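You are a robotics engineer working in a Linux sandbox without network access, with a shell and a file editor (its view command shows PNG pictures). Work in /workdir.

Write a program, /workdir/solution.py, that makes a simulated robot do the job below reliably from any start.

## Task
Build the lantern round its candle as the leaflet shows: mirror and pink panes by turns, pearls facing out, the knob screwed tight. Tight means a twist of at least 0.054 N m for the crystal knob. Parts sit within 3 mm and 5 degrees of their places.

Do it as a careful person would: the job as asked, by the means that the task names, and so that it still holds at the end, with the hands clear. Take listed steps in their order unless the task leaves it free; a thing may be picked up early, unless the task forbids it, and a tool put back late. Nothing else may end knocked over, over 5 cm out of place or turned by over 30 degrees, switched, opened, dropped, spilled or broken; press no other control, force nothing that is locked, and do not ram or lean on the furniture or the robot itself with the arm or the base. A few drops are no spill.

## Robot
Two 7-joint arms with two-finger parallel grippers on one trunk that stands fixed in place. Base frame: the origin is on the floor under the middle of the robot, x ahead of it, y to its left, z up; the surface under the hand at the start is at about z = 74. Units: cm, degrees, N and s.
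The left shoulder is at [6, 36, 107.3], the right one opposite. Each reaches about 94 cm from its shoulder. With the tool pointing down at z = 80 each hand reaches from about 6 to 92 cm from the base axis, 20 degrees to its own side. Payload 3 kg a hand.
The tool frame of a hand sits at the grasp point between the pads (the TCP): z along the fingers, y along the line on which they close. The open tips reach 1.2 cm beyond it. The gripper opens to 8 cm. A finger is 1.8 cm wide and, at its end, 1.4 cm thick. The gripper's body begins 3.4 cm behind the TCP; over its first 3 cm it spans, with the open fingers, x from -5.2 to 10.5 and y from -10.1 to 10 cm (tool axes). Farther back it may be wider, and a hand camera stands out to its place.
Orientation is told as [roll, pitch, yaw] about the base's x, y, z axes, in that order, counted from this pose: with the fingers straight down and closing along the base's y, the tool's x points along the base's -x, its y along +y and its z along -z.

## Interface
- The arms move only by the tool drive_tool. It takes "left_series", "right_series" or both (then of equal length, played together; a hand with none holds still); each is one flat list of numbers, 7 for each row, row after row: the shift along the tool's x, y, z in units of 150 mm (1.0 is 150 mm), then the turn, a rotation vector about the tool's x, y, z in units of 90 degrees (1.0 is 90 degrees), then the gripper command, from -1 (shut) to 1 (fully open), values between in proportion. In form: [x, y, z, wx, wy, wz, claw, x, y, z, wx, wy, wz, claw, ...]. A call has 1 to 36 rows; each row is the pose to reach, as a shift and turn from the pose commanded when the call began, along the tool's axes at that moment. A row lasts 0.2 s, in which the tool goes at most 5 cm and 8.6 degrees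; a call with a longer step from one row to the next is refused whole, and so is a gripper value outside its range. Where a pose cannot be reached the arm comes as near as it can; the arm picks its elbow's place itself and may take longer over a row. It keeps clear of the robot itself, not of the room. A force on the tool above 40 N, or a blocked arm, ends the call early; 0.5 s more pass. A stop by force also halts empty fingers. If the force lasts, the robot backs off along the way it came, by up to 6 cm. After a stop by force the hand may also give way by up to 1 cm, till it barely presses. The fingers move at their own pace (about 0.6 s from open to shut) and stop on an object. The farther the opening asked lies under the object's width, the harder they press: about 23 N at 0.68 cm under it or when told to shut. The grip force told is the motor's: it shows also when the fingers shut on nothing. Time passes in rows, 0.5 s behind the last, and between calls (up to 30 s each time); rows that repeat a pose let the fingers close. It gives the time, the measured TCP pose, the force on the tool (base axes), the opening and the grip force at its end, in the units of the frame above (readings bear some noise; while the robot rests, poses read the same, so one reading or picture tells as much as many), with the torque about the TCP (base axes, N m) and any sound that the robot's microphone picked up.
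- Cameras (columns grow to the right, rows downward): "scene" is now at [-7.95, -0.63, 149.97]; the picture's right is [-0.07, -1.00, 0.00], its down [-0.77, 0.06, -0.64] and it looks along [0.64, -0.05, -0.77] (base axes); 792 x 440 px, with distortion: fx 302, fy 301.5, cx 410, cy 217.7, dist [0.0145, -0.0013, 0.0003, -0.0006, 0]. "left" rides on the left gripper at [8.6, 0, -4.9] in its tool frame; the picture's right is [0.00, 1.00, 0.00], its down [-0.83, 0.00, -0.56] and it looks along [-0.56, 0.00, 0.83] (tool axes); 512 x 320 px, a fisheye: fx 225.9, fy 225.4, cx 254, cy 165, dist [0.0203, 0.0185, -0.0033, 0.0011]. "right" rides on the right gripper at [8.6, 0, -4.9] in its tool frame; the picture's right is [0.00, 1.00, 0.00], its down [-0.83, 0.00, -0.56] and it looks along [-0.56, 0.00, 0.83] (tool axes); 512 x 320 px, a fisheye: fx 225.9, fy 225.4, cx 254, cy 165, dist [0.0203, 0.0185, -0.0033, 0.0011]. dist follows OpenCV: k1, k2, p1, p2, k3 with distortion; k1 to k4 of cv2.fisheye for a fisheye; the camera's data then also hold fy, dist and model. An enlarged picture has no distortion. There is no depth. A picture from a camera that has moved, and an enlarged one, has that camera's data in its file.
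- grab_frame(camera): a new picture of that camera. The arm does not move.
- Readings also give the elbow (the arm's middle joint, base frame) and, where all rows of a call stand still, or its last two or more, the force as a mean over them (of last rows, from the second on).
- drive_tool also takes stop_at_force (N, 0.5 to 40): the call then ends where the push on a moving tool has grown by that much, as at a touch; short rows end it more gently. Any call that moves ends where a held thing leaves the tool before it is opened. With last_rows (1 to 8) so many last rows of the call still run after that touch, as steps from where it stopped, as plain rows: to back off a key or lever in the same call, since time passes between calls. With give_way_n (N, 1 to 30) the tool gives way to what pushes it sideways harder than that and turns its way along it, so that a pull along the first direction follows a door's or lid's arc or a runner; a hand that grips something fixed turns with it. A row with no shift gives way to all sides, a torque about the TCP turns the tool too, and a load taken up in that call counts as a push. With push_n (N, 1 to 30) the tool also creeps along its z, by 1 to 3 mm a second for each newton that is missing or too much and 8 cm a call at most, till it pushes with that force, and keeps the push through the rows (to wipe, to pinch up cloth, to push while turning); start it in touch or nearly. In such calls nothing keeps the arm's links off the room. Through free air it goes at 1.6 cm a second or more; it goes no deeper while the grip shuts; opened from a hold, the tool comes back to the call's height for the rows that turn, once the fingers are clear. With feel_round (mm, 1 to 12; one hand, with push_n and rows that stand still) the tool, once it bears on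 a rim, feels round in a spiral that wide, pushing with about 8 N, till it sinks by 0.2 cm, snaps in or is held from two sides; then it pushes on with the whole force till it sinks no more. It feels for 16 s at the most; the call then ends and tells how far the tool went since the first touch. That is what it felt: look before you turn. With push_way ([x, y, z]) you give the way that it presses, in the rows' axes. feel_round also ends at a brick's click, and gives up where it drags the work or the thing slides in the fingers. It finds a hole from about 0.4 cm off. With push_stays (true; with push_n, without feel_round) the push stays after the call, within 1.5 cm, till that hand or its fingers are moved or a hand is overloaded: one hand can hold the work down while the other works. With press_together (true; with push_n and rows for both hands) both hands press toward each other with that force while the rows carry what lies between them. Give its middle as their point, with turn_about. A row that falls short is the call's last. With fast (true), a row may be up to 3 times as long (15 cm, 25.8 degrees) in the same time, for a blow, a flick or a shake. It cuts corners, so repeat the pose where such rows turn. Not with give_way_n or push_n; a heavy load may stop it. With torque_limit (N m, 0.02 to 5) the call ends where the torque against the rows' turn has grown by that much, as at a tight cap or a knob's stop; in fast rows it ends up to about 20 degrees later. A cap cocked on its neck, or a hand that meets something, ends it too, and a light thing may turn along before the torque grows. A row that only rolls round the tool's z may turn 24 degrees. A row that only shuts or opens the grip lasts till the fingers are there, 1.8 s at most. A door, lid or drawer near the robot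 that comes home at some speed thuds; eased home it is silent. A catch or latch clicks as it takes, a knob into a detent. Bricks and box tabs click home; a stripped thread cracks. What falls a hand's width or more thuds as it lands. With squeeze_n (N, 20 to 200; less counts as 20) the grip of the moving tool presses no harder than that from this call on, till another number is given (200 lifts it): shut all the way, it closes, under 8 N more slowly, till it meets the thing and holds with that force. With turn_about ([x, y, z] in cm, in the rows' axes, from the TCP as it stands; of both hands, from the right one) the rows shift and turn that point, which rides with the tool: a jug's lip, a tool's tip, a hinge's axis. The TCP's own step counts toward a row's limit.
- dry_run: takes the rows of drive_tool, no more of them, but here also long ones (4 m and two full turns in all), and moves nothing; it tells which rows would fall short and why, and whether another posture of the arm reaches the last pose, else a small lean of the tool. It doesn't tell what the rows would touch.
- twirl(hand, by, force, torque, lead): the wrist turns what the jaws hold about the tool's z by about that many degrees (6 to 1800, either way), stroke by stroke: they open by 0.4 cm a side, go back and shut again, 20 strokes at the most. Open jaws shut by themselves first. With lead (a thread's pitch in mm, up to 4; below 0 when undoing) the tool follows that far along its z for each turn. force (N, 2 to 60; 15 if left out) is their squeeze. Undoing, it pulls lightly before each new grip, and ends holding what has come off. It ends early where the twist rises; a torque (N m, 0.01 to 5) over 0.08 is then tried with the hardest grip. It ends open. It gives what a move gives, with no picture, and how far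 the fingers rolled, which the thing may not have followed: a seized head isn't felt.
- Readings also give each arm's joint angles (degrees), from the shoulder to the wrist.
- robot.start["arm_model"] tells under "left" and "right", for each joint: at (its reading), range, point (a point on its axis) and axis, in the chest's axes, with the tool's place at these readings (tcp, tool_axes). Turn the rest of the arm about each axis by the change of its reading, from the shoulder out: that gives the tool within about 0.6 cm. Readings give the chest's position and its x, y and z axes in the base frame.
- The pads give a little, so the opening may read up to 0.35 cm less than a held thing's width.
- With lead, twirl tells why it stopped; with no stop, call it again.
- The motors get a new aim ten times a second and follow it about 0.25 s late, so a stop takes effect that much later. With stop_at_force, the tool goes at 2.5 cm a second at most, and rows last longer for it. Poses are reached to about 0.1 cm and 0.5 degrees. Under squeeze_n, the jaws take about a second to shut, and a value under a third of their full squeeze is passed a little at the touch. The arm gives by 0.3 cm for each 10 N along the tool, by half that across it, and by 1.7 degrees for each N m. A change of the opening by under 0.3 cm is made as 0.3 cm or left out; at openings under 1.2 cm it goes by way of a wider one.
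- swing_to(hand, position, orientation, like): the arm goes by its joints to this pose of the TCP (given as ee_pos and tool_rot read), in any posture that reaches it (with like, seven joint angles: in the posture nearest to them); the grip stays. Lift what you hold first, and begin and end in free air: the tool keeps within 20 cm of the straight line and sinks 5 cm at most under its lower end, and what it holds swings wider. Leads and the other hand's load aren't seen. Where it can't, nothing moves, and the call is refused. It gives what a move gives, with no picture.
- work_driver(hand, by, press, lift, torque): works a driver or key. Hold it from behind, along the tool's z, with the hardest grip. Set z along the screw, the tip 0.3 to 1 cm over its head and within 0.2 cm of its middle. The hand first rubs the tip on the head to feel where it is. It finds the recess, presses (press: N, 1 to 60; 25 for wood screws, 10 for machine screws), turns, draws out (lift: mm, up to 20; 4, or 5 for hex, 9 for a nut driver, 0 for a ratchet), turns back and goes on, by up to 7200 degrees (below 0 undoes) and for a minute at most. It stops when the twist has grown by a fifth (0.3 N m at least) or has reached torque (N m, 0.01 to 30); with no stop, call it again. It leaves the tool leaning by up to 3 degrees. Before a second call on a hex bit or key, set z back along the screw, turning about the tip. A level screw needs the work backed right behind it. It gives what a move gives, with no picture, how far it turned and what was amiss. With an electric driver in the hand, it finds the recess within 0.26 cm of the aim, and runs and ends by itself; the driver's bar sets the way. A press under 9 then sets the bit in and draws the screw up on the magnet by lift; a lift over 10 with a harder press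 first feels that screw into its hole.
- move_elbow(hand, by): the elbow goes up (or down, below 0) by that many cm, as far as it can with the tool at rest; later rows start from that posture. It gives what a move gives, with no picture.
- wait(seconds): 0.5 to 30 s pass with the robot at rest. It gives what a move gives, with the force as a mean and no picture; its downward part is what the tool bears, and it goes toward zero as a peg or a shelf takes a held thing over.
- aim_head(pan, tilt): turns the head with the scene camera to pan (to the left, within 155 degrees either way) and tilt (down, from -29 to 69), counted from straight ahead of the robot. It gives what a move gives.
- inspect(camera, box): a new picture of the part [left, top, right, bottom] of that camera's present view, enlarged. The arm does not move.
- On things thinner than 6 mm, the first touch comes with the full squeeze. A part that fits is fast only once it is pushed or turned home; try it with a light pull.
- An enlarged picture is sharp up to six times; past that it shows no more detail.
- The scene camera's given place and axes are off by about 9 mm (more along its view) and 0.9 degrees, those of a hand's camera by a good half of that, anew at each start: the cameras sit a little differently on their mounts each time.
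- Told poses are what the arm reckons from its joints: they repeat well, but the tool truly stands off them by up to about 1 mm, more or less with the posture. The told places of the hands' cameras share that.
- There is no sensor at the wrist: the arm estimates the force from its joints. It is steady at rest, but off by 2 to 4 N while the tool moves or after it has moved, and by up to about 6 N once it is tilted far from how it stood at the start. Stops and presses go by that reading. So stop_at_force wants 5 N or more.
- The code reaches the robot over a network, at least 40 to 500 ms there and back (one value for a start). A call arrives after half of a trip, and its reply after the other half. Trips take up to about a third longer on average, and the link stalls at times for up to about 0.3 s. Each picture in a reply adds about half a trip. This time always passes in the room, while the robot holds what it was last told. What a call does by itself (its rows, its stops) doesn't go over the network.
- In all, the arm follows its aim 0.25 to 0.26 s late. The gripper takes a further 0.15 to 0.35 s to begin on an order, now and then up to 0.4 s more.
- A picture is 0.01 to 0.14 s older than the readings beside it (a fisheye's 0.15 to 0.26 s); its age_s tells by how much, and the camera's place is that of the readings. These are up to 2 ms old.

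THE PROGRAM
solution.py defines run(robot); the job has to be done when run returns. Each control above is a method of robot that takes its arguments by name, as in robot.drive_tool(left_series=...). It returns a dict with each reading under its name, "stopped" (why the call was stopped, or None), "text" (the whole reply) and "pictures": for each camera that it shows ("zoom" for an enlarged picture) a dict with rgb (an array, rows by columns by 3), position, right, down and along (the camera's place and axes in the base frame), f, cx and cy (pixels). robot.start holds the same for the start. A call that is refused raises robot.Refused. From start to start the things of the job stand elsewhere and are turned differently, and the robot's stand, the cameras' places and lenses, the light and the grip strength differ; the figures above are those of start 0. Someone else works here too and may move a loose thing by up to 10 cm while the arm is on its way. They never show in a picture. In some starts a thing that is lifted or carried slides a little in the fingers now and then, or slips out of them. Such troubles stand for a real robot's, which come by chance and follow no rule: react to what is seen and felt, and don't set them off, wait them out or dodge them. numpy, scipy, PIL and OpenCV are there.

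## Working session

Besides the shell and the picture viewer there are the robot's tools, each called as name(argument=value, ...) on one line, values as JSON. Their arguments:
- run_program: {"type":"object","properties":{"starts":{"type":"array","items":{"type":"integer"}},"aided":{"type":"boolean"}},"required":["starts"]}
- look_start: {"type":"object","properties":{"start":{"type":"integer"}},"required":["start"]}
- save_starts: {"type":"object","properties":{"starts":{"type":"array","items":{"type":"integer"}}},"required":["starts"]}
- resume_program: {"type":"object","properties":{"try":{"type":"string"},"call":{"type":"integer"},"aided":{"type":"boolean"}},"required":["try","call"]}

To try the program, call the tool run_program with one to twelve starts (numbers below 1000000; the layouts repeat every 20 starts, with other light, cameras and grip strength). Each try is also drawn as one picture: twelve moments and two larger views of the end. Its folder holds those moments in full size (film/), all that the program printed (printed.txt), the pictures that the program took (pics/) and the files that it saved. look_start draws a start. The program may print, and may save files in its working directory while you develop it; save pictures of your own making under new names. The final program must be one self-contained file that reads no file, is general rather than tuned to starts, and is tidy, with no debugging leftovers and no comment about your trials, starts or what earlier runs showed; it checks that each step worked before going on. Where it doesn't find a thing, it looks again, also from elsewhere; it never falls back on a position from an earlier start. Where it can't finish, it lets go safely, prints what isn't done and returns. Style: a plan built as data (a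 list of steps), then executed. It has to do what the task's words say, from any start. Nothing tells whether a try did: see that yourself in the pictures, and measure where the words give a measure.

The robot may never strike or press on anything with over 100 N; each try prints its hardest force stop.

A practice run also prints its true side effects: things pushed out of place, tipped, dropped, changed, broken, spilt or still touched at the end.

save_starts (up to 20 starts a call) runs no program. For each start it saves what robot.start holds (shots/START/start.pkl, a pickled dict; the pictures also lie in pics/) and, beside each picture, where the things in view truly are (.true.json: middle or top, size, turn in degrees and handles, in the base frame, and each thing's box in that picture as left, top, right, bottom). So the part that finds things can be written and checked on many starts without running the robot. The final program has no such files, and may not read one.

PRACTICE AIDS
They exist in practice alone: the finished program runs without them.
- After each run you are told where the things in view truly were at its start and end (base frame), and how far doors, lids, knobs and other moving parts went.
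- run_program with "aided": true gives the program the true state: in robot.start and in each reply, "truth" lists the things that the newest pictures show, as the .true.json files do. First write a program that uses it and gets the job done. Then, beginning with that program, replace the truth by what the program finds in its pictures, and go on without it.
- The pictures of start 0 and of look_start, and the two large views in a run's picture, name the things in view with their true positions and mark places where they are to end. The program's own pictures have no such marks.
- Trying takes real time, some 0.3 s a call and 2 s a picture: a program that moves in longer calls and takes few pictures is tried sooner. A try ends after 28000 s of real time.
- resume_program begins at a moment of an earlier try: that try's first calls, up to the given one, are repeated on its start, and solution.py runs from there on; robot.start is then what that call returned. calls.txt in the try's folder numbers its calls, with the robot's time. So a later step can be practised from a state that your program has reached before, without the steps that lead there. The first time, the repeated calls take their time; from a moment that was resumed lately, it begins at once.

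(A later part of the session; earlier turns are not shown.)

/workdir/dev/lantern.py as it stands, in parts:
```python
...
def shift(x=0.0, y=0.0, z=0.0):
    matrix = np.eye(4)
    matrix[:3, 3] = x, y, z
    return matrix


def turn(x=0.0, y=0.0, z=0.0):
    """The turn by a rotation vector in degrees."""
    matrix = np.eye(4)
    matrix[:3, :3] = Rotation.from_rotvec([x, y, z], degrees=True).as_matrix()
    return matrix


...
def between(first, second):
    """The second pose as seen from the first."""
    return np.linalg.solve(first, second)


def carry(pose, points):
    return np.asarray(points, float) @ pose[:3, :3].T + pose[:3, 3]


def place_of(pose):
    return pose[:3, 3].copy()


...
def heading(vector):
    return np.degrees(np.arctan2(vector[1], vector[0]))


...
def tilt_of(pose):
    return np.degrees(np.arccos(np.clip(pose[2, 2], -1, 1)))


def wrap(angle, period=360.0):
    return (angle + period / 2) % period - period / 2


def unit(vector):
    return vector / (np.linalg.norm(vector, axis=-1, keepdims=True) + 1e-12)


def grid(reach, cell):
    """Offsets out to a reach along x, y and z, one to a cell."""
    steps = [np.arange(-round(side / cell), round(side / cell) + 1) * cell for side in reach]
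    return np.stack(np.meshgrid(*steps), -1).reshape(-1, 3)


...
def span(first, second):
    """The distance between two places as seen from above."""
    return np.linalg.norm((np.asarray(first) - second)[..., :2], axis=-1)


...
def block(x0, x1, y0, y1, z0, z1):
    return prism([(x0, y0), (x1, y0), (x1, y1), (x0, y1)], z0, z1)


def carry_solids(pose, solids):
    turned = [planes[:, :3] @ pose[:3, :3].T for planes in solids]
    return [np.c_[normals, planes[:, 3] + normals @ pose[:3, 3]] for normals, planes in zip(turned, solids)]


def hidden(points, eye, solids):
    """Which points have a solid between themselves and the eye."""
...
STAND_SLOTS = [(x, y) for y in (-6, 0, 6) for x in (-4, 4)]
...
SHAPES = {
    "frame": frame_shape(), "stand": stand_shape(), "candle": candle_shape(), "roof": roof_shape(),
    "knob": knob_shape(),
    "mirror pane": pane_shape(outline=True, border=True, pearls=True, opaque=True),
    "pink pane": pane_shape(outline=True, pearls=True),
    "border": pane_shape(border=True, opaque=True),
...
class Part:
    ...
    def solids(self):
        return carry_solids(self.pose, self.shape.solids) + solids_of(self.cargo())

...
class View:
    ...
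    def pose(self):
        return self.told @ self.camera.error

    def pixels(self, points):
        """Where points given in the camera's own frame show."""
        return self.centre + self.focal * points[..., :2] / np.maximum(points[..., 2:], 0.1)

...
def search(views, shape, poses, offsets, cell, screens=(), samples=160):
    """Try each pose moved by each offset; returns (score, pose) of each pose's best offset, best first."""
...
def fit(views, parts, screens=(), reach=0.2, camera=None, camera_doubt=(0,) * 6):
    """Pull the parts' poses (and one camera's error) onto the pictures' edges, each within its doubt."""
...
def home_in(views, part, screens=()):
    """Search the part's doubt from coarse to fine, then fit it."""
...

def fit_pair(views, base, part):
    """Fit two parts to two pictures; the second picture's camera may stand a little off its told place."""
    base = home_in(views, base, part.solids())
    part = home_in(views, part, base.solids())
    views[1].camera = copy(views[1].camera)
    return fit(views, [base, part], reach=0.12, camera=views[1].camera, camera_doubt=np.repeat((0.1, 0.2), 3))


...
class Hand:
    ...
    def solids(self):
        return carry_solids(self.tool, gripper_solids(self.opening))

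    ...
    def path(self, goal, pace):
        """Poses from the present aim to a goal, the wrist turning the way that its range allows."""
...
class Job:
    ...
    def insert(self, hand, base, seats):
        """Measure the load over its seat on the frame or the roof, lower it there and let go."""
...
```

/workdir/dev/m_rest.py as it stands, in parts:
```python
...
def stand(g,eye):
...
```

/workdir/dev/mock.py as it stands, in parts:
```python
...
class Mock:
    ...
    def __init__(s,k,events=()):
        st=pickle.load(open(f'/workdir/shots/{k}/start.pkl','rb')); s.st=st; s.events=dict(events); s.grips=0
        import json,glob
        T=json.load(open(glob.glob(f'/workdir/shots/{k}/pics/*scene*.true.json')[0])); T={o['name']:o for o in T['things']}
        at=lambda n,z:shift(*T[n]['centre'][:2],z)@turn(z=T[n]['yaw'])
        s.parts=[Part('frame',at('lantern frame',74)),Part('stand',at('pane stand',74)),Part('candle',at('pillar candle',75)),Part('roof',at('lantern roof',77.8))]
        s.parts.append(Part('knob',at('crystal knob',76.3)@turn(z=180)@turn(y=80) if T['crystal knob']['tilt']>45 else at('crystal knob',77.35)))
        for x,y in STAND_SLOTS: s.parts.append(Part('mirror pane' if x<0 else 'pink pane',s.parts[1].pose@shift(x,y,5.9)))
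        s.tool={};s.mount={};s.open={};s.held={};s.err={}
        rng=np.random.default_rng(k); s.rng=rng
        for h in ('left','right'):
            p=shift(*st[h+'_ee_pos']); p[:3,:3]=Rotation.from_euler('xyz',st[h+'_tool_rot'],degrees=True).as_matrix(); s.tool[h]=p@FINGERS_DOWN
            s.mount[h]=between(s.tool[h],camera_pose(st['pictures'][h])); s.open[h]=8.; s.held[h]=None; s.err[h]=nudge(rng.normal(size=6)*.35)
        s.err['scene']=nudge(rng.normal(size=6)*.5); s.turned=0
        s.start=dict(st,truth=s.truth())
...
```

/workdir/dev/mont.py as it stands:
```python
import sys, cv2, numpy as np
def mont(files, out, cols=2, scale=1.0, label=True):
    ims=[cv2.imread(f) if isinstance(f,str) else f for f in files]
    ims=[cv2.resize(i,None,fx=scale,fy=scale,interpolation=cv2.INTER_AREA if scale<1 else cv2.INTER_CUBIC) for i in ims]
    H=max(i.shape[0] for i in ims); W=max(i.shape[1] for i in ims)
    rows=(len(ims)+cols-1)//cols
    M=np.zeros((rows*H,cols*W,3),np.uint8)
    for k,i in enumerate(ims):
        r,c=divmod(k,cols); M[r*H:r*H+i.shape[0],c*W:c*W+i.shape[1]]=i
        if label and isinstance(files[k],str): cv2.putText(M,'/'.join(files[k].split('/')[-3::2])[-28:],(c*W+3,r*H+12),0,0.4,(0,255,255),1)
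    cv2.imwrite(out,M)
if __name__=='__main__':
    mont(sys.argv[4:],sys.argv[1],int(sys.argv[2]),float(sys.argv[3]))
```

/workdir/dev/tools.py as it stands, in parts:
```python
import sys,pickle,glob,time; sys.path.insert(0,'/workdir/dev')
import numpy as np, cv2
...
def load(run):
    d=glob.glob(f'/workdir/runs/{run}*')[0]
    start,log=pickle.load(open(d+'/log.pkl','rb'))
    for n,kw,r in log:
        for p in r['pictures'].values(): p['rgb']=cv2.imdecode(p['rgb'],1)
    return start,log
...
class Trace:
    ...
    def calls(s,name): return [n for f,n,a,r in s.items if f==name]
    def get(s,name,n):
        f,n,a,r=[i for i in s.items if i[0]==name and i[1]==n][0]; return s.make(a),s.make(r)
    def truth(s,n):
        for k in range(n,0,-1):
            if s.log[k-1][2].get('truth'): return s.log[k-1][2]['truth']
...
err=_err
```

```bash
cd /workdir && cat > /tmp/a2.py <<'E'
import sys,json,glob; sys.path.insert(0,'/workdir/dev')
from tools import *
L,R=np.array([6,36,0]),np.array([6,-36,0])
for k in range(20):
    T=json.load(open(glob.glob(f'/workdir/shots/{k}/pics/*scene*.true.json')[0]))['things']; D={o['name']:o for o in T}
    F=shift(*D['lantern frame']['centre'])@turn(z=D['lantern frame']['yaw']); S=shift(*D['pane stand']['centre'])@turn(z=D['pane stand']['yaw'])
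    seats=np.array([carry(F@turn(z=30+60*s),(4.8,0,0)) for s in range(6)]); slots=np.array([carry(S,(*s,0)) for s in STAND_SLOTS])
    i=lambda a:' '.join(f'{v:.0f}' for v in a)
    print(k,'F',i(F[:2,3]),'seatL',i(span(seats,L)),'seatR',i(span(seats,R)),'| S',i(S[:2,3]),'slotR',i(span(slots,R)),'maxL',i([span(slots,L).max()]),'| c,r,k',*[i(D[n]['centre'][:2])+',' for n in ('pillar candle','lantern roof','crystal knob')],'leaf',i(D['lantern leaflet']['centre'][:2]) if 'lantern leaflet' in D else '')
E
python3 /tmp/a2.py
```

```text
0 F 58 -9 seatL 72 67 64 66 70 73 seatR 63 62 58 54 55 60 | S 47 17 slotR 69 61 70 63 72 65 maxL 51 | c,r,k 43 -29, 57 -27, 44 -41, leaf 85 16
1 F 61 -2 seatL 69 64 63 66 70 72 seatR 69 67 62 60 62 67 | S 54 18 slotR 72 65 75 69 79 73 maxL 58 | c,r,k 50 -23, 61 -21, 49 -32, leaf 91 22
2 F 49 -10 seatL 60 65 67 65 61 58 seatR 46 47 51 55 54 50 | S 46 12 slotR 62 56 66 59 69 63 maxL 54 | c,r,k 43 -40, 57 -36, 47 -44, leaf 85 12
3 F 59 3 seatL 66 67 65 60 58 61 seatR 63 68 70 68 63 61 | S 58 27 slotR 80 75 85 80 89 84 maxL 60 | c,r,k 53 -19, 65 -19, 49 -28, leaf 90 34
4 F 49 1 seatL 51 52 57 60 59 54 seatR 57 53 52 56 61 61 | S 49 21 slotR 69 64 74 69 79 74 maxL 52 | c,r,k 44 -24, 58 -17, 42 -34, leaf 79 31
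5 F 59 -3 seatL 64 68 70 68 63 61 seatR 58 60 65 67 65 61 | S 57 22 slotR 73 70 79 76 84 82 maxL 60 | c,r,k 53 -21, 68 -24, 51 -32, leaf 94 26
6 F 68 8 seatL 69 72 72 67 63 64 seatR 72 76 80 79 75 71 | S 57 34 slotR 87 80 90 84 94 88 maxL 58 | c,r,k 53 -12, 67 -13, 52 -18, leaf 92 38
7 F 51 1 seatL 52 55 60 62 59 54 seatR 57 54 56 60 63 62 | S 42 27 slotR 75 67 76 68 77 70 maxL 43 | c,r,k 36 -18, 53 -17, 41 -24, leaf 79 21
8 F 58 -8 seatL 64 66 71 73 71 66 seatR 58 55 56 61 64 63 | S 57 12 slotR 70 63 73 67 77 71 maxL 63 | c,r,k 51 -29, 65 -38, 52 -40, leaf 90 12
9 F 58 2 seatL 66 62 58 58 62 66 seatR 68 69 65 61 60 64 | S 58 24 slotR 78 72 82 77 86 81 maxL 60 | c,r,k 51 -27, 66 -27, 53 -33, leaf 
10 F 55 -2 seatL 59 57 60 64 66 64 seatR 63 58 55 57 62 65 | S 56 21 slotR 75 69 79 73 83 77 maxL 59 | c,r,k 46 -23, 58 -28, 48 -35, leaf 86 25
11 F 57 -15 seatL 77 73 68 68 72 76 seatR 59 60 57 52 51 54 | S 51 5 slotR 59 53 63 58 68 63 maxL 62 | c,r,k 40 -31, 58 -46, 42 -42, leaf 82 13
12 F 54 -16 seatL 68 66 70 74 76 72 seatR 55 50 47 50 55 57 | S 48 10 slotR 61 55 65 59 69 64 maxL 57 | c,r,k 42 -33, 57 -46, 47 -42, leaf 79 18
13 F 70 4 seatL 69 66 69 74 76 73 seatR 78 73 71 74 78 80 | S 61 26 slotR 81 76 86 80 90 85 maxL 63 | c,r,k 60 -17, 67 -27, 56 -24, leaf 
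14 F 68 -9 seatL 78 73 72 76 80 81 seatR 72 69 64 63 67 71 | S 64 19 slotR 79 73 83 77 87 82 maxL 67 | c,r,k 57 -30, 70 -35, 58 -39, leaf 
15 F 50 -3 seatL 64 61 56 54 58 63 seatR 58 60 58 53 51 53 | S 50 23 slotR 76 68 77 69 79 71 maxL 52 | c,r,k 44 -22, 56 -30, 44 -32, leaf 80 30
16 F 72 -3 seatL 80 76 72 73 78 81 seatR 79 78 73 70 71 76 | S 62 21 slotR 79 73 83 77 87 81 maxL 65 | c,r,k 56 -25, 68 -31, 56 -34, leaf 
17 F 55 -3 seatL 62 66 68 64 60 58 seatR 54 57 62 64 61 57 | S 54 20 slotR 75 67 77 70 80 73 maxL 57 | c,r,k 47 -25, 63 -19, 51 -32, leaf 
18 F 62 -2 seatL 65 63 66 71 72 69 seatR 67 62 60 63 68 70 | S 57 23 slotR 78 71 81 75 85 78 maxL 59 | c,r,k 50 -22, 67 -28, 54 -31, leaf 
19 F 65 8 seatL 70 68 63 61 64 69 seatR 77 78 76 71 69 72 | S 60 29 slotR 82 77 87 82 92 87 maxL 62 | c,r,k 53 -20, 68 -17, 53 -28, leaf 
```

```bash
cd /workdir && cat dev/mont.py; cat > /tmp/a3.py <<'E'
import sys; sys.path.insert(0,'/workdir/dev')
from tools import *
ims=[]
for k in (33,36,39):
    T=Trace(f'013_start{k}')
    n=T.calls('read_slot')[0]
    (views,stand,slot),r=T.get('read_slot',n)
    for v in views: ims.append(cv2.resize(v.rgb[...,::-1],(512,400)))
cv2.imwrite('m.png',np.vstack([np.hstack(ims[i:i+3]) for i in (0,3,6)]))
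print([v.rgb.shape for v in views],[v.focal for v in views])
E
python3 /tmp/a3.py
```

```text
import sys, cv2, numpy as np
def mont(files, out, cols=2, scale=1.0, label=True):
    ims=[cv2.imread(f) if isinstance(f,str) else f for f in files]
    ims=[cv2.resize(i,None,fx=scale,fy=scale,interpolation=cv2.INTER_AREA if scale<1 else cv2.INTER_CUBIC) for i in ims]
    H=max(i.shape[0] for i in ims); W=max(i.shape[1] for i in ims)
    rows=(len(ims)+cols-1)//cols
    M=np.zeros((rows*H,cols*W,3),np.uint8)
    for k,i in enumerate(ims):
        r,c=divmod(k,cols); M[r*H:r*H+i.shape[0],c*W:c*W+i.shape[1]]=i
        if label and isinstance(files[k],str): cv2.putText(M,'/'.join(files[k].split('/')[-3::2])[-28:],(c*W+3,r*H+12),0,0.4,(0,255,255),1)
    cv2.imwrite(out,M)
if __name__=='__main__':
    mont(sys.argv[4:],sys.argv[1],int(sys.argv[2]),float(sys.argv[3]))
[(512, 512, 3), (512, 512, 3), (512, 512, 3)] [499.7, 498.9, 499.7]
```

View /workdir/m.png

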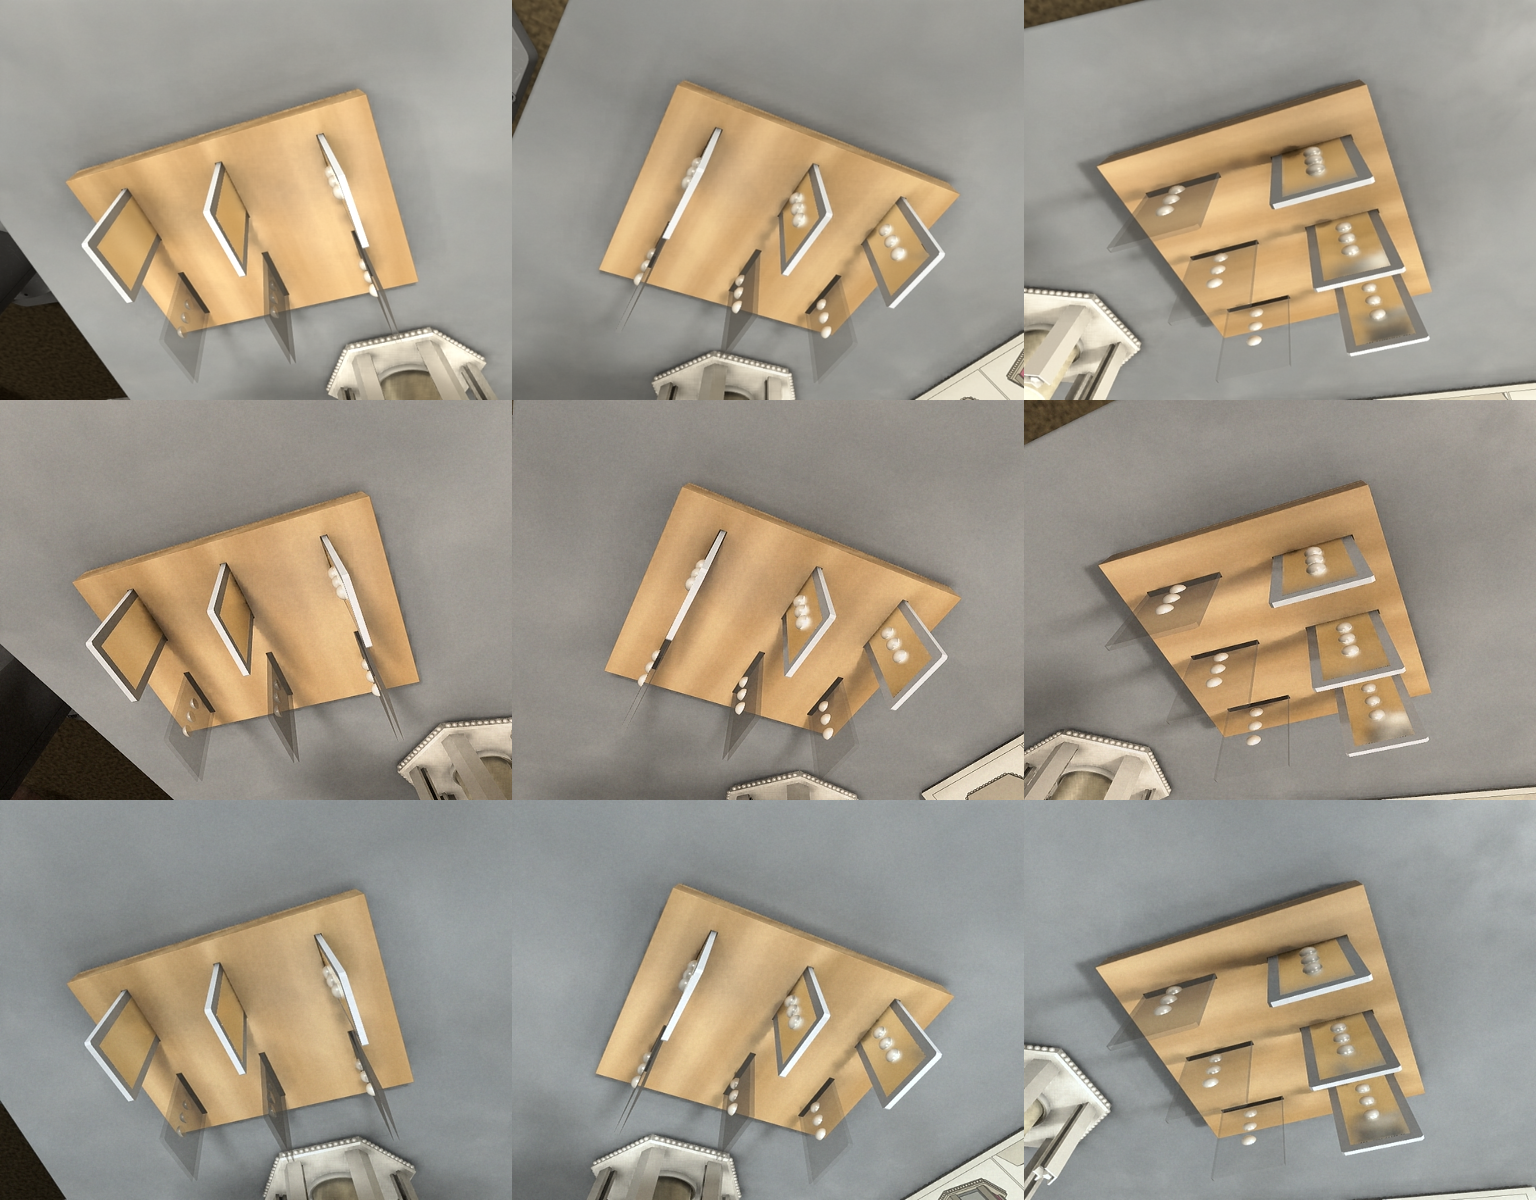

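```bash
cd /workdir && cat > /tmp/a4.py <<'E'
import sys; sys.path.insert(0,'/workdir/dev')
from tools import *
for k in (33,34,35,36,38,39):
    T=Trace(f'013_start{k}')
    for n in sorted(set(T.calls('read_slot'))):
        (views,stand,slot),r=T.get('read_slot',n); tr=T.truth(n); out=[]
        for slot in STAND_SLOTS:
            at=carry(stand.pose,(*slot,5.9)); o=[o for o in tr if 'pane' in o['name'] and 'stand' not in o['name'] and np.linalg.norm(o['centre']-at)<1.5]
            top=carry(stand.pose@shift(*slot,11.2),np.linspace(-2,2,15)[:,None]*X)
            b=[]
            for v in views:
                px=v.pixels(carry(np.linalg.inv(v.pose),top)).astype(np.float32)
                b.append(np.median(cv2.remap(v.rgb.min(2),px[None,:,0],px[None,:,1],cv2.INTER_LINEAR))/np.median(v.rgb.mean(2)))
            poses=[stand.pose@shift(*slot,5.9)@turn(z=y) for y in (0,180)]
            off=grid((0.1,0.1,0),0.1)@stand.pose[:3,:3].T
            sc=[search(views,SHAPES['pearls'],[p],off,0.1)[0][0] for p in poses]
            if o and abs(wrap(o[0]['yaw']-heading(stand.pose[:,0])))>90: sc=sc[::-1]
            out.append(f"{o[0]['name'][0] if o else '-'} {np.median(b):.2f} ({sc[0]:.2f} {sc[1]:.2f})")
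        print(k,n,' | '.join(out))
E
python3 /tmp/a4.py
```

```text
33 114 p 0.91 (0.52 0.26) | m 1.61 (0.37 0.36) | p 0.76 (0.40 0.14) | m 1.57 (0.20 0.16) | p 0.91 (0.36 0.14) | m 1.50 (0.22 0.14)
33 397 - 0.98 (0.07 0.07) | - 1.00 (0.13 0.09) | - 0.94 (0.05 0.05) | - 0.78 (0.06 0.05) | - 0.95 (0.07 0.08) | - 0.83 (0.12 0.12)
33 416 - 0.97 (0.07 0.07) | - 1.00 (0.12 0.09) | - 0.94 (0.04 0.04) | - 0.78 (0.06 0.05) | - 0.96 (0.07 0.08) | - 0.82 (0.12 0.12)
33 434 - 0.97 (0.07 0.07) | - 1.01 (0.13 0.10) | - 0.95 (0.04 0.04) | - 0.78 (0.06 0.05) | - 0.96 (0.07 0.08) | - 0.83 (0.12 0.12)
33 452 - 0.97 (0.07 0.07) | - 1.01 (0.13 0.09) | - 0.95 (0.04 0.04) | - 0.78 (0.06 0.05) | - 0.95 (0.07 0.08) | - 0.83 (0.12 0.12)
34 110 p 0.92 (0.46 0.21) | m 1.48 (0.27 0.24) | p 0.78 (0.35 0.13) | m 1.48 (0.17 0.14) | p 0.90 (0.36 0.11) | m 1.47 (0.14 0.14)
36 115 p 0.95 (0.48 0.17) | m 1.61 (0.30 0.27) | p 0.74 (0.36 0.11) | m 1.55 (0.18 0.16) | p 0.89 (0.39 0.09) | m 1.45 (0.15 0.16)
38 112 p 0.88 (0.46 0.17) | m 1.46 (0.26 0.24) | p 0.70 (0.36 0.09) | m 1.46 (0.17 0.14) | p 0.88 (0.39 0.10) | m 1.46 (0.15 0.15)
39 114 p 0.93 (0.43 0.18) | m 1.60 (0.28 0.27) | p 0.75 (0.30 0.10) | m 1.57 (0.18 0.11) | p 0.93 (0.30 0.13) | m 1.47 (0.18 0.12)
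```

```bash
cd /workdir && cat > /tmp/a4.py <<'E'
import sys; sys.path.insert(0,'/workdir/dev')
from tools import *
def white(v,pts):
    px=v.pixels(carry(np.linalg.inv(v.pose),pts)).astype(np.float32)
    return cv2.remap(v.rgb.min(2),px[None,:,0],px[None,:,1],cv2.INTER_LINEAR)[0]/np.median(v.rgb.mean(2))
for k in (33,34,35,36,38,39):
    T=Trace(f'013_start{k}')
    for n in sorted(set(T.calls('read_slot')))[:1]:
        (views,stand,slot),r=T.get('read_slot',n); tr=T.truth(n); out=[]
        for slot in STAND_SLOTS:
            at=carry(stand.pose,(*slot,5.9)); o=[o for o in tr if 'pane' in o['name'] and 'stand' not in o['name'] and np.linalg.norm(o['centre']-at)<1.5]
            poses=[stand.pose@shift(*slot,5.9)@turn(z=y) for y in (0,180)]
            sc=[]
            for p in poses:
                pts=carry(p,[(0,-0.42,z) for z in (-1.8,0,1.8)]); s=[]
                for v in views:
                    vis=~hidden(pts,place_of(v.pose),carry_solids(p,[block(-2.3,2.3,-.2,.2,-5.3,5.3)]))
                    s.append(np.median(white(v,pts)*vis))
                sc.append(np.array(s))
            if o and abs(wrap(o[0]['yaw']-heading(stand.pose[:,0])))>90: sc=sc[::-1]
            out.append(f"{o[0]['name'][0] if o else '-'} {sc[0].round(1)}{sc[1].round(1)}")
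        print(k,n,'|'.join(out))
E
python3 /tmp/a4.py
```

```text
33 114 p [1.3 1.1 1. ][0.8 0.  0. ]|m [1.3 1.  0.9][0. 0. 0.]|p [0.  1.1 1. ][0.4 0.  0. ]|m [0.  1.1 0.9][0.6 0.  0. ]|p [0.  1.2 1. ][0.6 0.8 0. ]|m [0.  1.1 0.9][0.6 0.7 0. ]
34 110 p [1.3 1.2 1. ][0.6 0.  0. ]|m [1.3 1.1 1. ][0. 0. 0.]|p [0.  1.2 1. ][0.4 0.  0. ]|m [0.  1.2 1. ][0.4 0.  0. ]|p [0.  1.3 1.1][0.6 0.6 0. ]|m [0.  1.3 1.1][0.6 0.7 0. ]
36 115 p [1.3 1.1 1. ][0.6 0.  0. ]|m [1.3 1.1 1. ][0. 0. 0.]|p [0.  1.2 1.1][0.4 0.  0. ]|m [0.  1.1 1. ][0.4 0.  0. ]|p [0.  1.3 1.1][0.6 0.6 0. ]|m [0.  1.3 1.1][0.6 0.6 0. ]
38 112 p [1.3 1.1 1.1][0.6 0.  0. ]|m [1.2 1.1 1. ][0. 0. 0.]|p [0.  1.2 1.1][0.4 0.  0. ]|m [0.  1.1 1. ][0.4 0.  0. ]|p [0.  1.3 1.1][0.6 0.6 0. ]|m [0.  1.3 1.1][0.6 0.6 0. ]
39 114 p [1.2 1.  0.9][0.8 0.  0. ]|m [1.2 1.  1. ][0. 0. 0.]|p [0.  1.  0.9][0.5 0.  0. ]|m [0.  1.1 0.9][0.6 0.  0. ]|p [0.  1.2 1. ][0.6 0.8 0. ]|m [0.  1.1 0.9][0.6 0.7 0. ]
```

```bash
cd /workdir && python3 - <<'E'
import pickle
st=pickle.load(open('shots/0/start.pkl','rb'))
print(st['arm_model']['left']['point'][:3], st['chest position'], [k for k in st])
E
cat > /tmp/a5.py <<'E'
import sys; sys.path.insert(0,'/workdir/dev')
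from tools import *
def fit_pair2(views, base, part):
    seen = [home_in([view], base, part.solids()) for view in views]
    camera = views[1].camera = copy(views[1].camera)
    camera.error = between(views[1].told, seen[0].pose @ np.linalg.inv(seen[1].pose) @ views[1].pose)
    part = home_in(views, part, seen[0].solids())
    return fit(views, [seen[0], part], reach=0.1, camera=camera, camera_doubt=np.repeat((0.05, 0.1), 3)),seen
for k in map(int,sys.argv[1:]):
    T=Trace(f'013_start{k}')
    for n in T.calls('fit_pair'):
        (views,base,part),(b0,p0)=T.get('fit_pair',n); tr=T.truth(n)
        (b,p),seen=fit_pair2(views,base,part)
        rel=lambda b,p:(err(p,tr)[0]-err(b,tr)[0])@p.pose[:3,:3]
        sight=unit(part.place-place_of(views[1].pose))@part.pose[:3,:3]
        print(k,n,part.kind[:6],'held' if part.doubt[2]!=0.8 else 'sits',f'face {abs(sight[1]):.2f} old',rel(b0,p0),'new',rel(b,p),f'tilt {tilt_of(p.pose):.1f}/{err(p,tr)[3]} sh {b.share:.2f} {p.share:.2f} own {seen[0].share:.2f}/{seen[0].count}',)
E
python3 /tmp/a5.py 33 34 > /tmp/o1 & python3 /tmp/a5.py 38 39 36 > /tmp/o2; wait; cat /tmp/o1 /tmp/o2
```

```text
[[6.0, 36.0, 0.0], [6.0, 36.0, 0.0], [-0.08, 37.6, 30.97]] [0.0, 0.0, 107.29] ['stopped', 'text', 'time_s', 'left_ee_pos', 'left_tool_rot', 'left_contact_force', 'left_moment', 'left_opening', 'left_finger_force', 'left_joint angles', 'left_elbow', 'right_ee_pos', 'right_tool_rot', 'right_contact_force', 'right_moment', 'right_opening', 'right_finger_force', 'right_joint angles', 'right_elbow', 'chest position', 'chest axes', 'head pan, tilt', 'pictures', 'arm_model']
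33 84 candle held face 0.52 old [ 0.03 -0.02  0.09] new [ 0.03 -0.03  0.08] tilt 1.0/0 sh 0.79 0.83 own 0.80/402
33 93 candle sits face 0.74 old [0.07 0.01 0.08] new [0.07 0.   0.07] tilt 0.1/0 sh 0.83 0.82 own 0.87/470
33 133 mirror held face 0.79 old [-0.3  -0.03 -0.36] new [ 0.04 -0.03  0.03] tilt 0.2/0 sh 0.85 0.96 own 0.81/508
33 138 mirror held face 0.78 old [-0.34 -0.05 -0.34] new [-0.05 -0.05 -0.03] tilt 0.9/1 sh 0.86 0.90 own 0.82/502
33 147 mirror sits face 0.70 old [-0.09  0.12 -0.  ] new [-0.07  0.12 -0.01] tilt 0.7/0 sh 0.87 0.83 own 0.85/503
33 166 mirror held face 0.25 old [ 0.12 -0.22 -0.18] new [0.07 0.08 0.06] tilt 0.1/0 sh 0.83 0.92 own 0.79/479
33 179 mirror held face 0.25 old [-0.26  0.09  0.33] new [0.07 0.07 0.02] tilt 0.5/0 sh 0.83 0.96 own 0.79/482
33 184 mirror held face 0.26 old [ 0.1  -0.25 -0.24] new [ 0.05  0.04 -0.02] tilt 0.1/0 sh 0.84 0.94 own 0.80/486
33 189 mirror held face 0.25 old [-0.28  0.19  0.33] new [ 0.06  0.14 -0.02] tilt 0.1/0 sh 0.81 0.89 own 0.77/478
33 194 mirror held face 0.27 old [-0.02 -0.17 -0.12] new [0.01 0.05 0.04] tilt 1.0/1 sh 0.85 0.97 own 0.80/485
33 206 mirror held face 0.25 old [-0.33  0.12  0.36] new [0.01 0.1  0.04] tilt 0.1/0 sh 0.83 0.96 own 0.79/478
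33 211 mirror held face 0.25 old [-0.43 -0.14  0.25] new [0.05 0.05 0.01] tilt 0.1/0 sh 0.84 0.94 own 0.79/486
33 224 mirror held face 0.25 old [-0.31  0.12  0.31] new [ 0.03  0.1  -0.  ] tilt 0.4/0 sh 0.84 0.97 own 0.79/481
33 229 mirror held face 0.26 old [-0.32  0.13  0.37] new [0.07 0.11 0.06] tilt 0.2/0 sh 0.84 0.91 own 0.78/485
33 242 mirror held face 0.25 old [-0.28  0.08  0.36] new [0.05 0.06 0.06] tilt 0.4/0 sh 0.82 0.97 own 0.78/482
33 247 mirror held face 0.26 old [ 0.13 -0.16 -0.17] new [0.08 0.13 0.05] tilt 0.1/0 sh 0.83 0.90 own 0.80/486
33 252 mirror held face 0.25 old [ 0.16  0.07 -0.09] new [0.01 0.08 0.05] tilt 0.2/0 sh 0.82 0.94 own 0.79/482
33 261 mirror sits face 0.21 old [-0.07  0.07  0.21] new [ 0.   -0.02 -0.01] tilt 0.6/0 sh 0.84 0.86 own 0.78/481
33 280 mirror held face 0.83 old [-0.02 -0.04  0.03] new [ 0.02 -0.04  0.02] tilt 0.3/0 sh 0.89 0.89 own 0.88/452
33 290 mirror sits face 0.69 old [0.02 0.03 0.  ] new [ 0.05  0.04 -0.  ] tilt 0.0/0 sh 0.87 0.90 own 0.87/447
33 310 pink p held face 0.90 old [ 0.03  0.02 -0.  ] new [ 0.06  0.02 -0.  ] tilt 0.3/0 sh 0.84 0.85 own 0.84/399
33 319 pink p sits face 0.79 old [0.   0.07 0.01] new [0.05 0.07 0.02] tilt 0.2/0 sh 0.91 0.77 own 0.88/397
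33 339 pink p held face 0.67 old [-0.02  0.04  0.05] new [0.01 0.03 0.04] tilt 0.3/0 sh 0.84 0.64 own 0.82/397
33 349 pink p sits face 0.56 old [ 0.09 -0.17  0.11] new [-0.01  0.01 -0.08] tilt 0.4/0 sh 0.85 0.78 own 0.84/392
33 368 pink p held face 0.00 old [ 0.1   0.02 -0.01] new [0.05 0.02 0.04] tilt 0.5/0 sh 0.84 0.87 own 0.84/398
33 378 pink p sits face 0.01 old [ 0.11  0.09 -0.34] new [-0.12  0.09  0.17] tilt 0.8/0 sh 0.83 0.74 own 0.78/395
34 81 candle held face 0.49 old [-0.07 -0.04  0.07] new [-0.07 -0.04  0.07] tilt 1.9/1 sh 0.74 0.77 own 0.74/403
34 90 candle sits face 0.73 old [-0.02 -0.05  0.12] new [-0.01 -0.06  0.12] tilt 1.4/0 sh 0.80 0.68 own 0.80/476
34 129 mirror held face 0.83 old [-0.02 -0.02  0.02] new [-0.02 -0.01  0.03] tilt 0.3/0 sh 0.82 0.88 own 0.77/473
34 138 mirror sits face 0.73 old [-0.    0.01 -0.01] new [-0.04  0.02 -0.  ] tilt 0.1/0 sh 0.85 0.79 own 0.82/494
34 158 mirror held face 0.16 old [-0.03 -0.    0.  ] new [ 0.13 -0.02 -0.12] tilt 0.9/0 sh 0.82 0.71 own 0.76/470
34 168 mirror sits face 0.15 old [-0.12  0.2  -0.04] new [0.09 0.14 0.05] tilt 2.3/0 sh 0.85 0.74 own 0.83/472
34 190 mirror held face 0.77 old [ 0.03 -0.04 -0.06] new [-0.04 -0.05 -0.03] tilt 0.7/0 sh 0.87 0.83 own 0.87/444
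34 200 mirror sits face 0.64 old [-0.01 -0.05 -0.01] new [-0.02 -0.05 -0.  ] tilt 0.3/0 sh 0.88 0.88 own 0.88/446
34 219 pink p held face 0.86 old [-0.03  0.    0.02] new [-0.03 -0.01  0.04] tilt 0.1/0 sh 0.81 0.86 own 0.75/403
34 229 pink p sits face 0.76 old [0.05 0.04 0.01] new [0.02 0.04 0.01] tilt 0.5/0 sh 0.88 0.81 own 0.85/399
34 250 pink p held face 0.73 old [0.02 0.04 0.03] new [-0.05  0.04  0.03] tilt 0.4/1 sh 0.81 0.76 own 0.76/397
34 260 pink p sits face 0.60 old [ 0.1  -0.16  0.15] new [-0.05 -0.   -0.01] tilt 0.3/0 sh 0.87 0.72 own 0.86/395
38 83 candle held face 0.52 old [0.03 0.02 0.05] new [0.04 0.01 0.04] tilt 1.0/0 sh 0.79 0.80 own 0.79/406
38 92 candle sits face 0.73 old [0.02 0.04 0.07] new [0.01 0.03 0.07] tilt 0.3/0 sh 0.81 0.81 own 0.84/471
38 131 mirror held face 0.80 old [0.01 0.03 0.04] new [0.02 0.03 0.05] tilt 0.3/0 sh 0.85 0.90 own 0.80/482
38 141 mirror sits face 0.70 old [ 0.01 -0.05  0.  ] new [ 0.02 -0.05  0.01] tilt 0.2/0 sh 0.90 0.87 own 0.89/495
38 160 mirror held face 0.24 old [-0.33  0.08 -0.17] new [-0.01  0.02 -0.03] tilt 0.3/0 sh 0.83 0.96 own 0.79/466
38 165 mirror held face 0.26 old [0.11 0.08 0.04] new [0.   0.04 0.05] tilt 1.3/2 sh 0.83 0.90 own 0.79/474
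38 170 mirror held face 0.27 old [ 0.46 -0.08 -0.16] new [-0.02 -0.03  0.01] tilt 0.6/1 sh 0.82 0.92 own 0.78/476
38 175 mirror held face 0.22 old [-0.03  0.03 -0.01] new [-0.02  0.02 -0.01] tilt 1.1/1 sh 0.81 0.93 own 0.76/471
38 187 mirror held face 0.24 old [-0.36  0.   -0.09] new [ 0.01 -0.01  0.03] tilt 0.3/0 sh 0.84 0.96 own 0.78/466
38 192 mirror held face 0.25 old [-0.64 -0.05 -0.05] new [ 0.05 -0.    0.02] tilt 0.3/0 sh 0.82 0.92 own 0.79/470
38 197 mirror held face 0.25 old [-0.09 -0.03 -0.01] new [ 0.01 -0.02  0.01] tilt 2.6/2 sh 0.82 0.92 own 0.79/462
38 203 mirror held face 0.25 old [-0.11  0.02 -0.04] new [ 0.03  0.03 -0.  ] tilt 0.5/1 sh 0.82 0.93 own 0.79/468
38 213 mirror sits face 0.21 old [-0.45  0.08 -0.31] new [ 0.14  0.08 -0.02] tilt 0.7/0 sh 0.87 0.88 own 0.87/471
38 232 mirror held face 0.24 old [ 0.51 -0.04 -0.21] new [0.08 0.02 0.02] tilt 0.3/0 sh 0.78 0.94 own 0.75/465
38 237 mirror held face 0.22 old [0.05 0.02 0.  ] new [ 0.07  0.02 -0.  ] tilt 0.8/0 sh 0.78 0.92 own 0.77/470
38 242 mirror held face 0.25 old [ 0.36 -0.   -0.31] new [ 0.05  0.05 -0.02] tilt 0.2/0 sh 0.79 0.92 own 0.78/466
38 247 mirror held face 0.22 old [-0.19  0.16 -3.31] new [ 0.09  0.1  -0.04] tilt 1.4/1 sh 0.79 0.96 own 0.78/473
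38 258 mirror held face 0.24 old [ 0.48 -0.04 -0.23] new [ 0.03  0.02 -0.02] tilt 0.5/0 sh 0.79 0.94 own 0.77/455
38 263 mirror held face 0.22 old [ 0.32  0.13 -2.56] new [ 0.05  0.01 -0.03] tilt 0.6/0 sh 0.79 0.94 own 0.79/470
38 268 mirror held face 0.27 old [-0.27 -0.03  0.19] new [ 0.07  0.02 -0.02] tilt 1.4/2 sh 0.79 0.85 own 0.76/479
38 273 mirror held face 0.24 old [ 0.05 -0.25 -0.17] new [0.07 0.03 0.03] tilt 0.4/0 sh 0.80 0.89 own 0.80/460
38 284 mirror held face 0.24 old [ 0.58  0.   -0.09] new [ 0.05  0.05 -0.03] tilt 0.4/0 sh 0.79 0.96 own 0.76/455
38 289 mirror held face 0.23 old [ 0.22  0.15 -0.  ] new [ 0.05  0.09 -0.01] tilt 0.2/0 sh 0.79 0.93 own 0.77/478
38 294 mirror held face 0.25 old [ 0.09  0.02 -0.14] new [ 0.02  0.06 -0.02] tilt 0.4/1 sh 0.80 0.81 own 0.78/473
38 299 mirror held face 0.24 old [ 0.11  0.02 -0.13] new [ 0.02  0.06 -0.04] tilt 2.0/2 sh 0.78 0.94 own 0.78/477
39 85 candle held face 0.48 old [ 0.02 -0.05  0.04] new [ 0.02 -0.05  0.03] tilt 0.3/0 sh 0.80 0.88 own 0.81/405
39 94 candle sits face 0.74 old [0.06 0.02 0.07] new [0.06 0.02 0.07] tilt 0.3/0 sh 0.82 0.82 own 0.86/472
39 132 mirror held face 0.83 old [-0.01 -0.06 -0.07] new [-0.02 -0.02 -0.05] tilt 0.1/0 sh 0.88 0.89 own 0.86/491
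39 142 mirror sits face 0.73 old [-0.07 -0.02 -0.01] new [-0.06 -0.02 -0.01] tilt 0.1/0 sh 0.88 0.84 own 0.88/495
39 161 mirror held face 0.17 old [ 0.01 -0.02  0.04] new [ 0.19  0.01 -0.2 ] tilt 0.6/0 sh 0.85 0.78 own 0.82/472
39 171 mirror sits face 0.15 old [ 0.1   0.06 -0.  ] new [ 0.14  0.06 -0.01] tilt 0.9/0 sh 0.87 0.87 own 0.85/489
39 190 mirror held face 0.78 old [ 0.06 -0.03 -0.05] new [ 0.09 -0.03 -0.06] tilt 0.2/0 sh 0.88 0.91 own 0.89/448
39 200 mirror sits face 0.64 old [ 0.03  0.   -0.01] new [ 0.04  0.   -0.01] tilt 0.1/0 sh 0.90 0.93 own 0.92/439
39 219 pink p held face 0.87 old [-0.04  0.04 -0.05] new [-0.05  0.05 -0.06] tilt 0.3/0 sh 0.85 0.88 own 0.85/401
39 229 pink p sits face 0.76 old [ 0.04 -0.01 -0.01] new [ 0.05 -0.01 -0.01] tilt 0.4/0 sh 0.89 0.78 own 0.87/406
39 249 pink p held face 0.73 old [ 0.01 -0.01 -0.03] new [ 0.01 -0.   -0.04] tilt 0.1/0 sh 0.85 0.85 own 0.85/399
39 258 pink p sits face 0.60 old [-0.02  0.04 -0.01] new [-0.01  0.04 -0.01] tilt 0.1/0 sh 0.87 0.78 own 0.86/394
39 279 pink p held face 0.10 old [ 0.18 -0.07 -0.1 ] new [ 0.12 -0.06 -0.07] tilt 0.3/1 sh 0.87 0.87 own 0.85/412
39 289 pink p sits face 0.09 old [ 0.16 -0.02 -0.03] new [ 0.17 -0.02 -0.05] tilt 1.6/0 sh 0.87 0.79 own 0.89/414
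39 326 roof held face 0.51 old [-0.1  -0.11 -0.03] new [0.12 0.03 0.08] tilt 0.6/1 sh 0.70 0.85 own 0.61/150
39 336 roof sits face 0.85 old [ 0.09 -0.18 -0.01] new [ 0.69 -0.35  0.39] tilt 0.6/0 sh 0.56 0.52 own 0.56/79
36 84 candle held face 0.78 old [ 0.03 -0.04  0.04] new [ 0.03 -0.04  0.02] tilt 0.4/0 sh 0.78 0.86 own 0.79/404
36 94 candle sits face 0.66 old [0.03 0.1  0.08] new [0.03 0.1  0.07] tilt 0.1/0 sh 0.79 0.79 own 0.80/474
36 136 mirror held face 0.95 old [-0.04 -0.08 -0.02] new [-0.05 -0.07 -0.02] tilt 0.1/0 sh 0.89 0.94 own 0.90/489
36 146 mirror sits face 0.83 old [-0.04 -0.02  0.01] new [-0.04 -0.01  0.01] tilt 0.2/0 sh 0.92 0.93 own 0.94/492
36 167 mirror held face 0.31 old [-0.07  0.03  0.02] new [-0.07  0.03  0.01] tilt 0.5/0 sh 0.87 0.89 own 0.86/461
36 176 mirror sits face 0.26 old [-0.08 -0.   -0.01] new [-0.08 -0.   -0.01] tilt 0.0/0 sh 0.90 0.85 own 0.90/482
```

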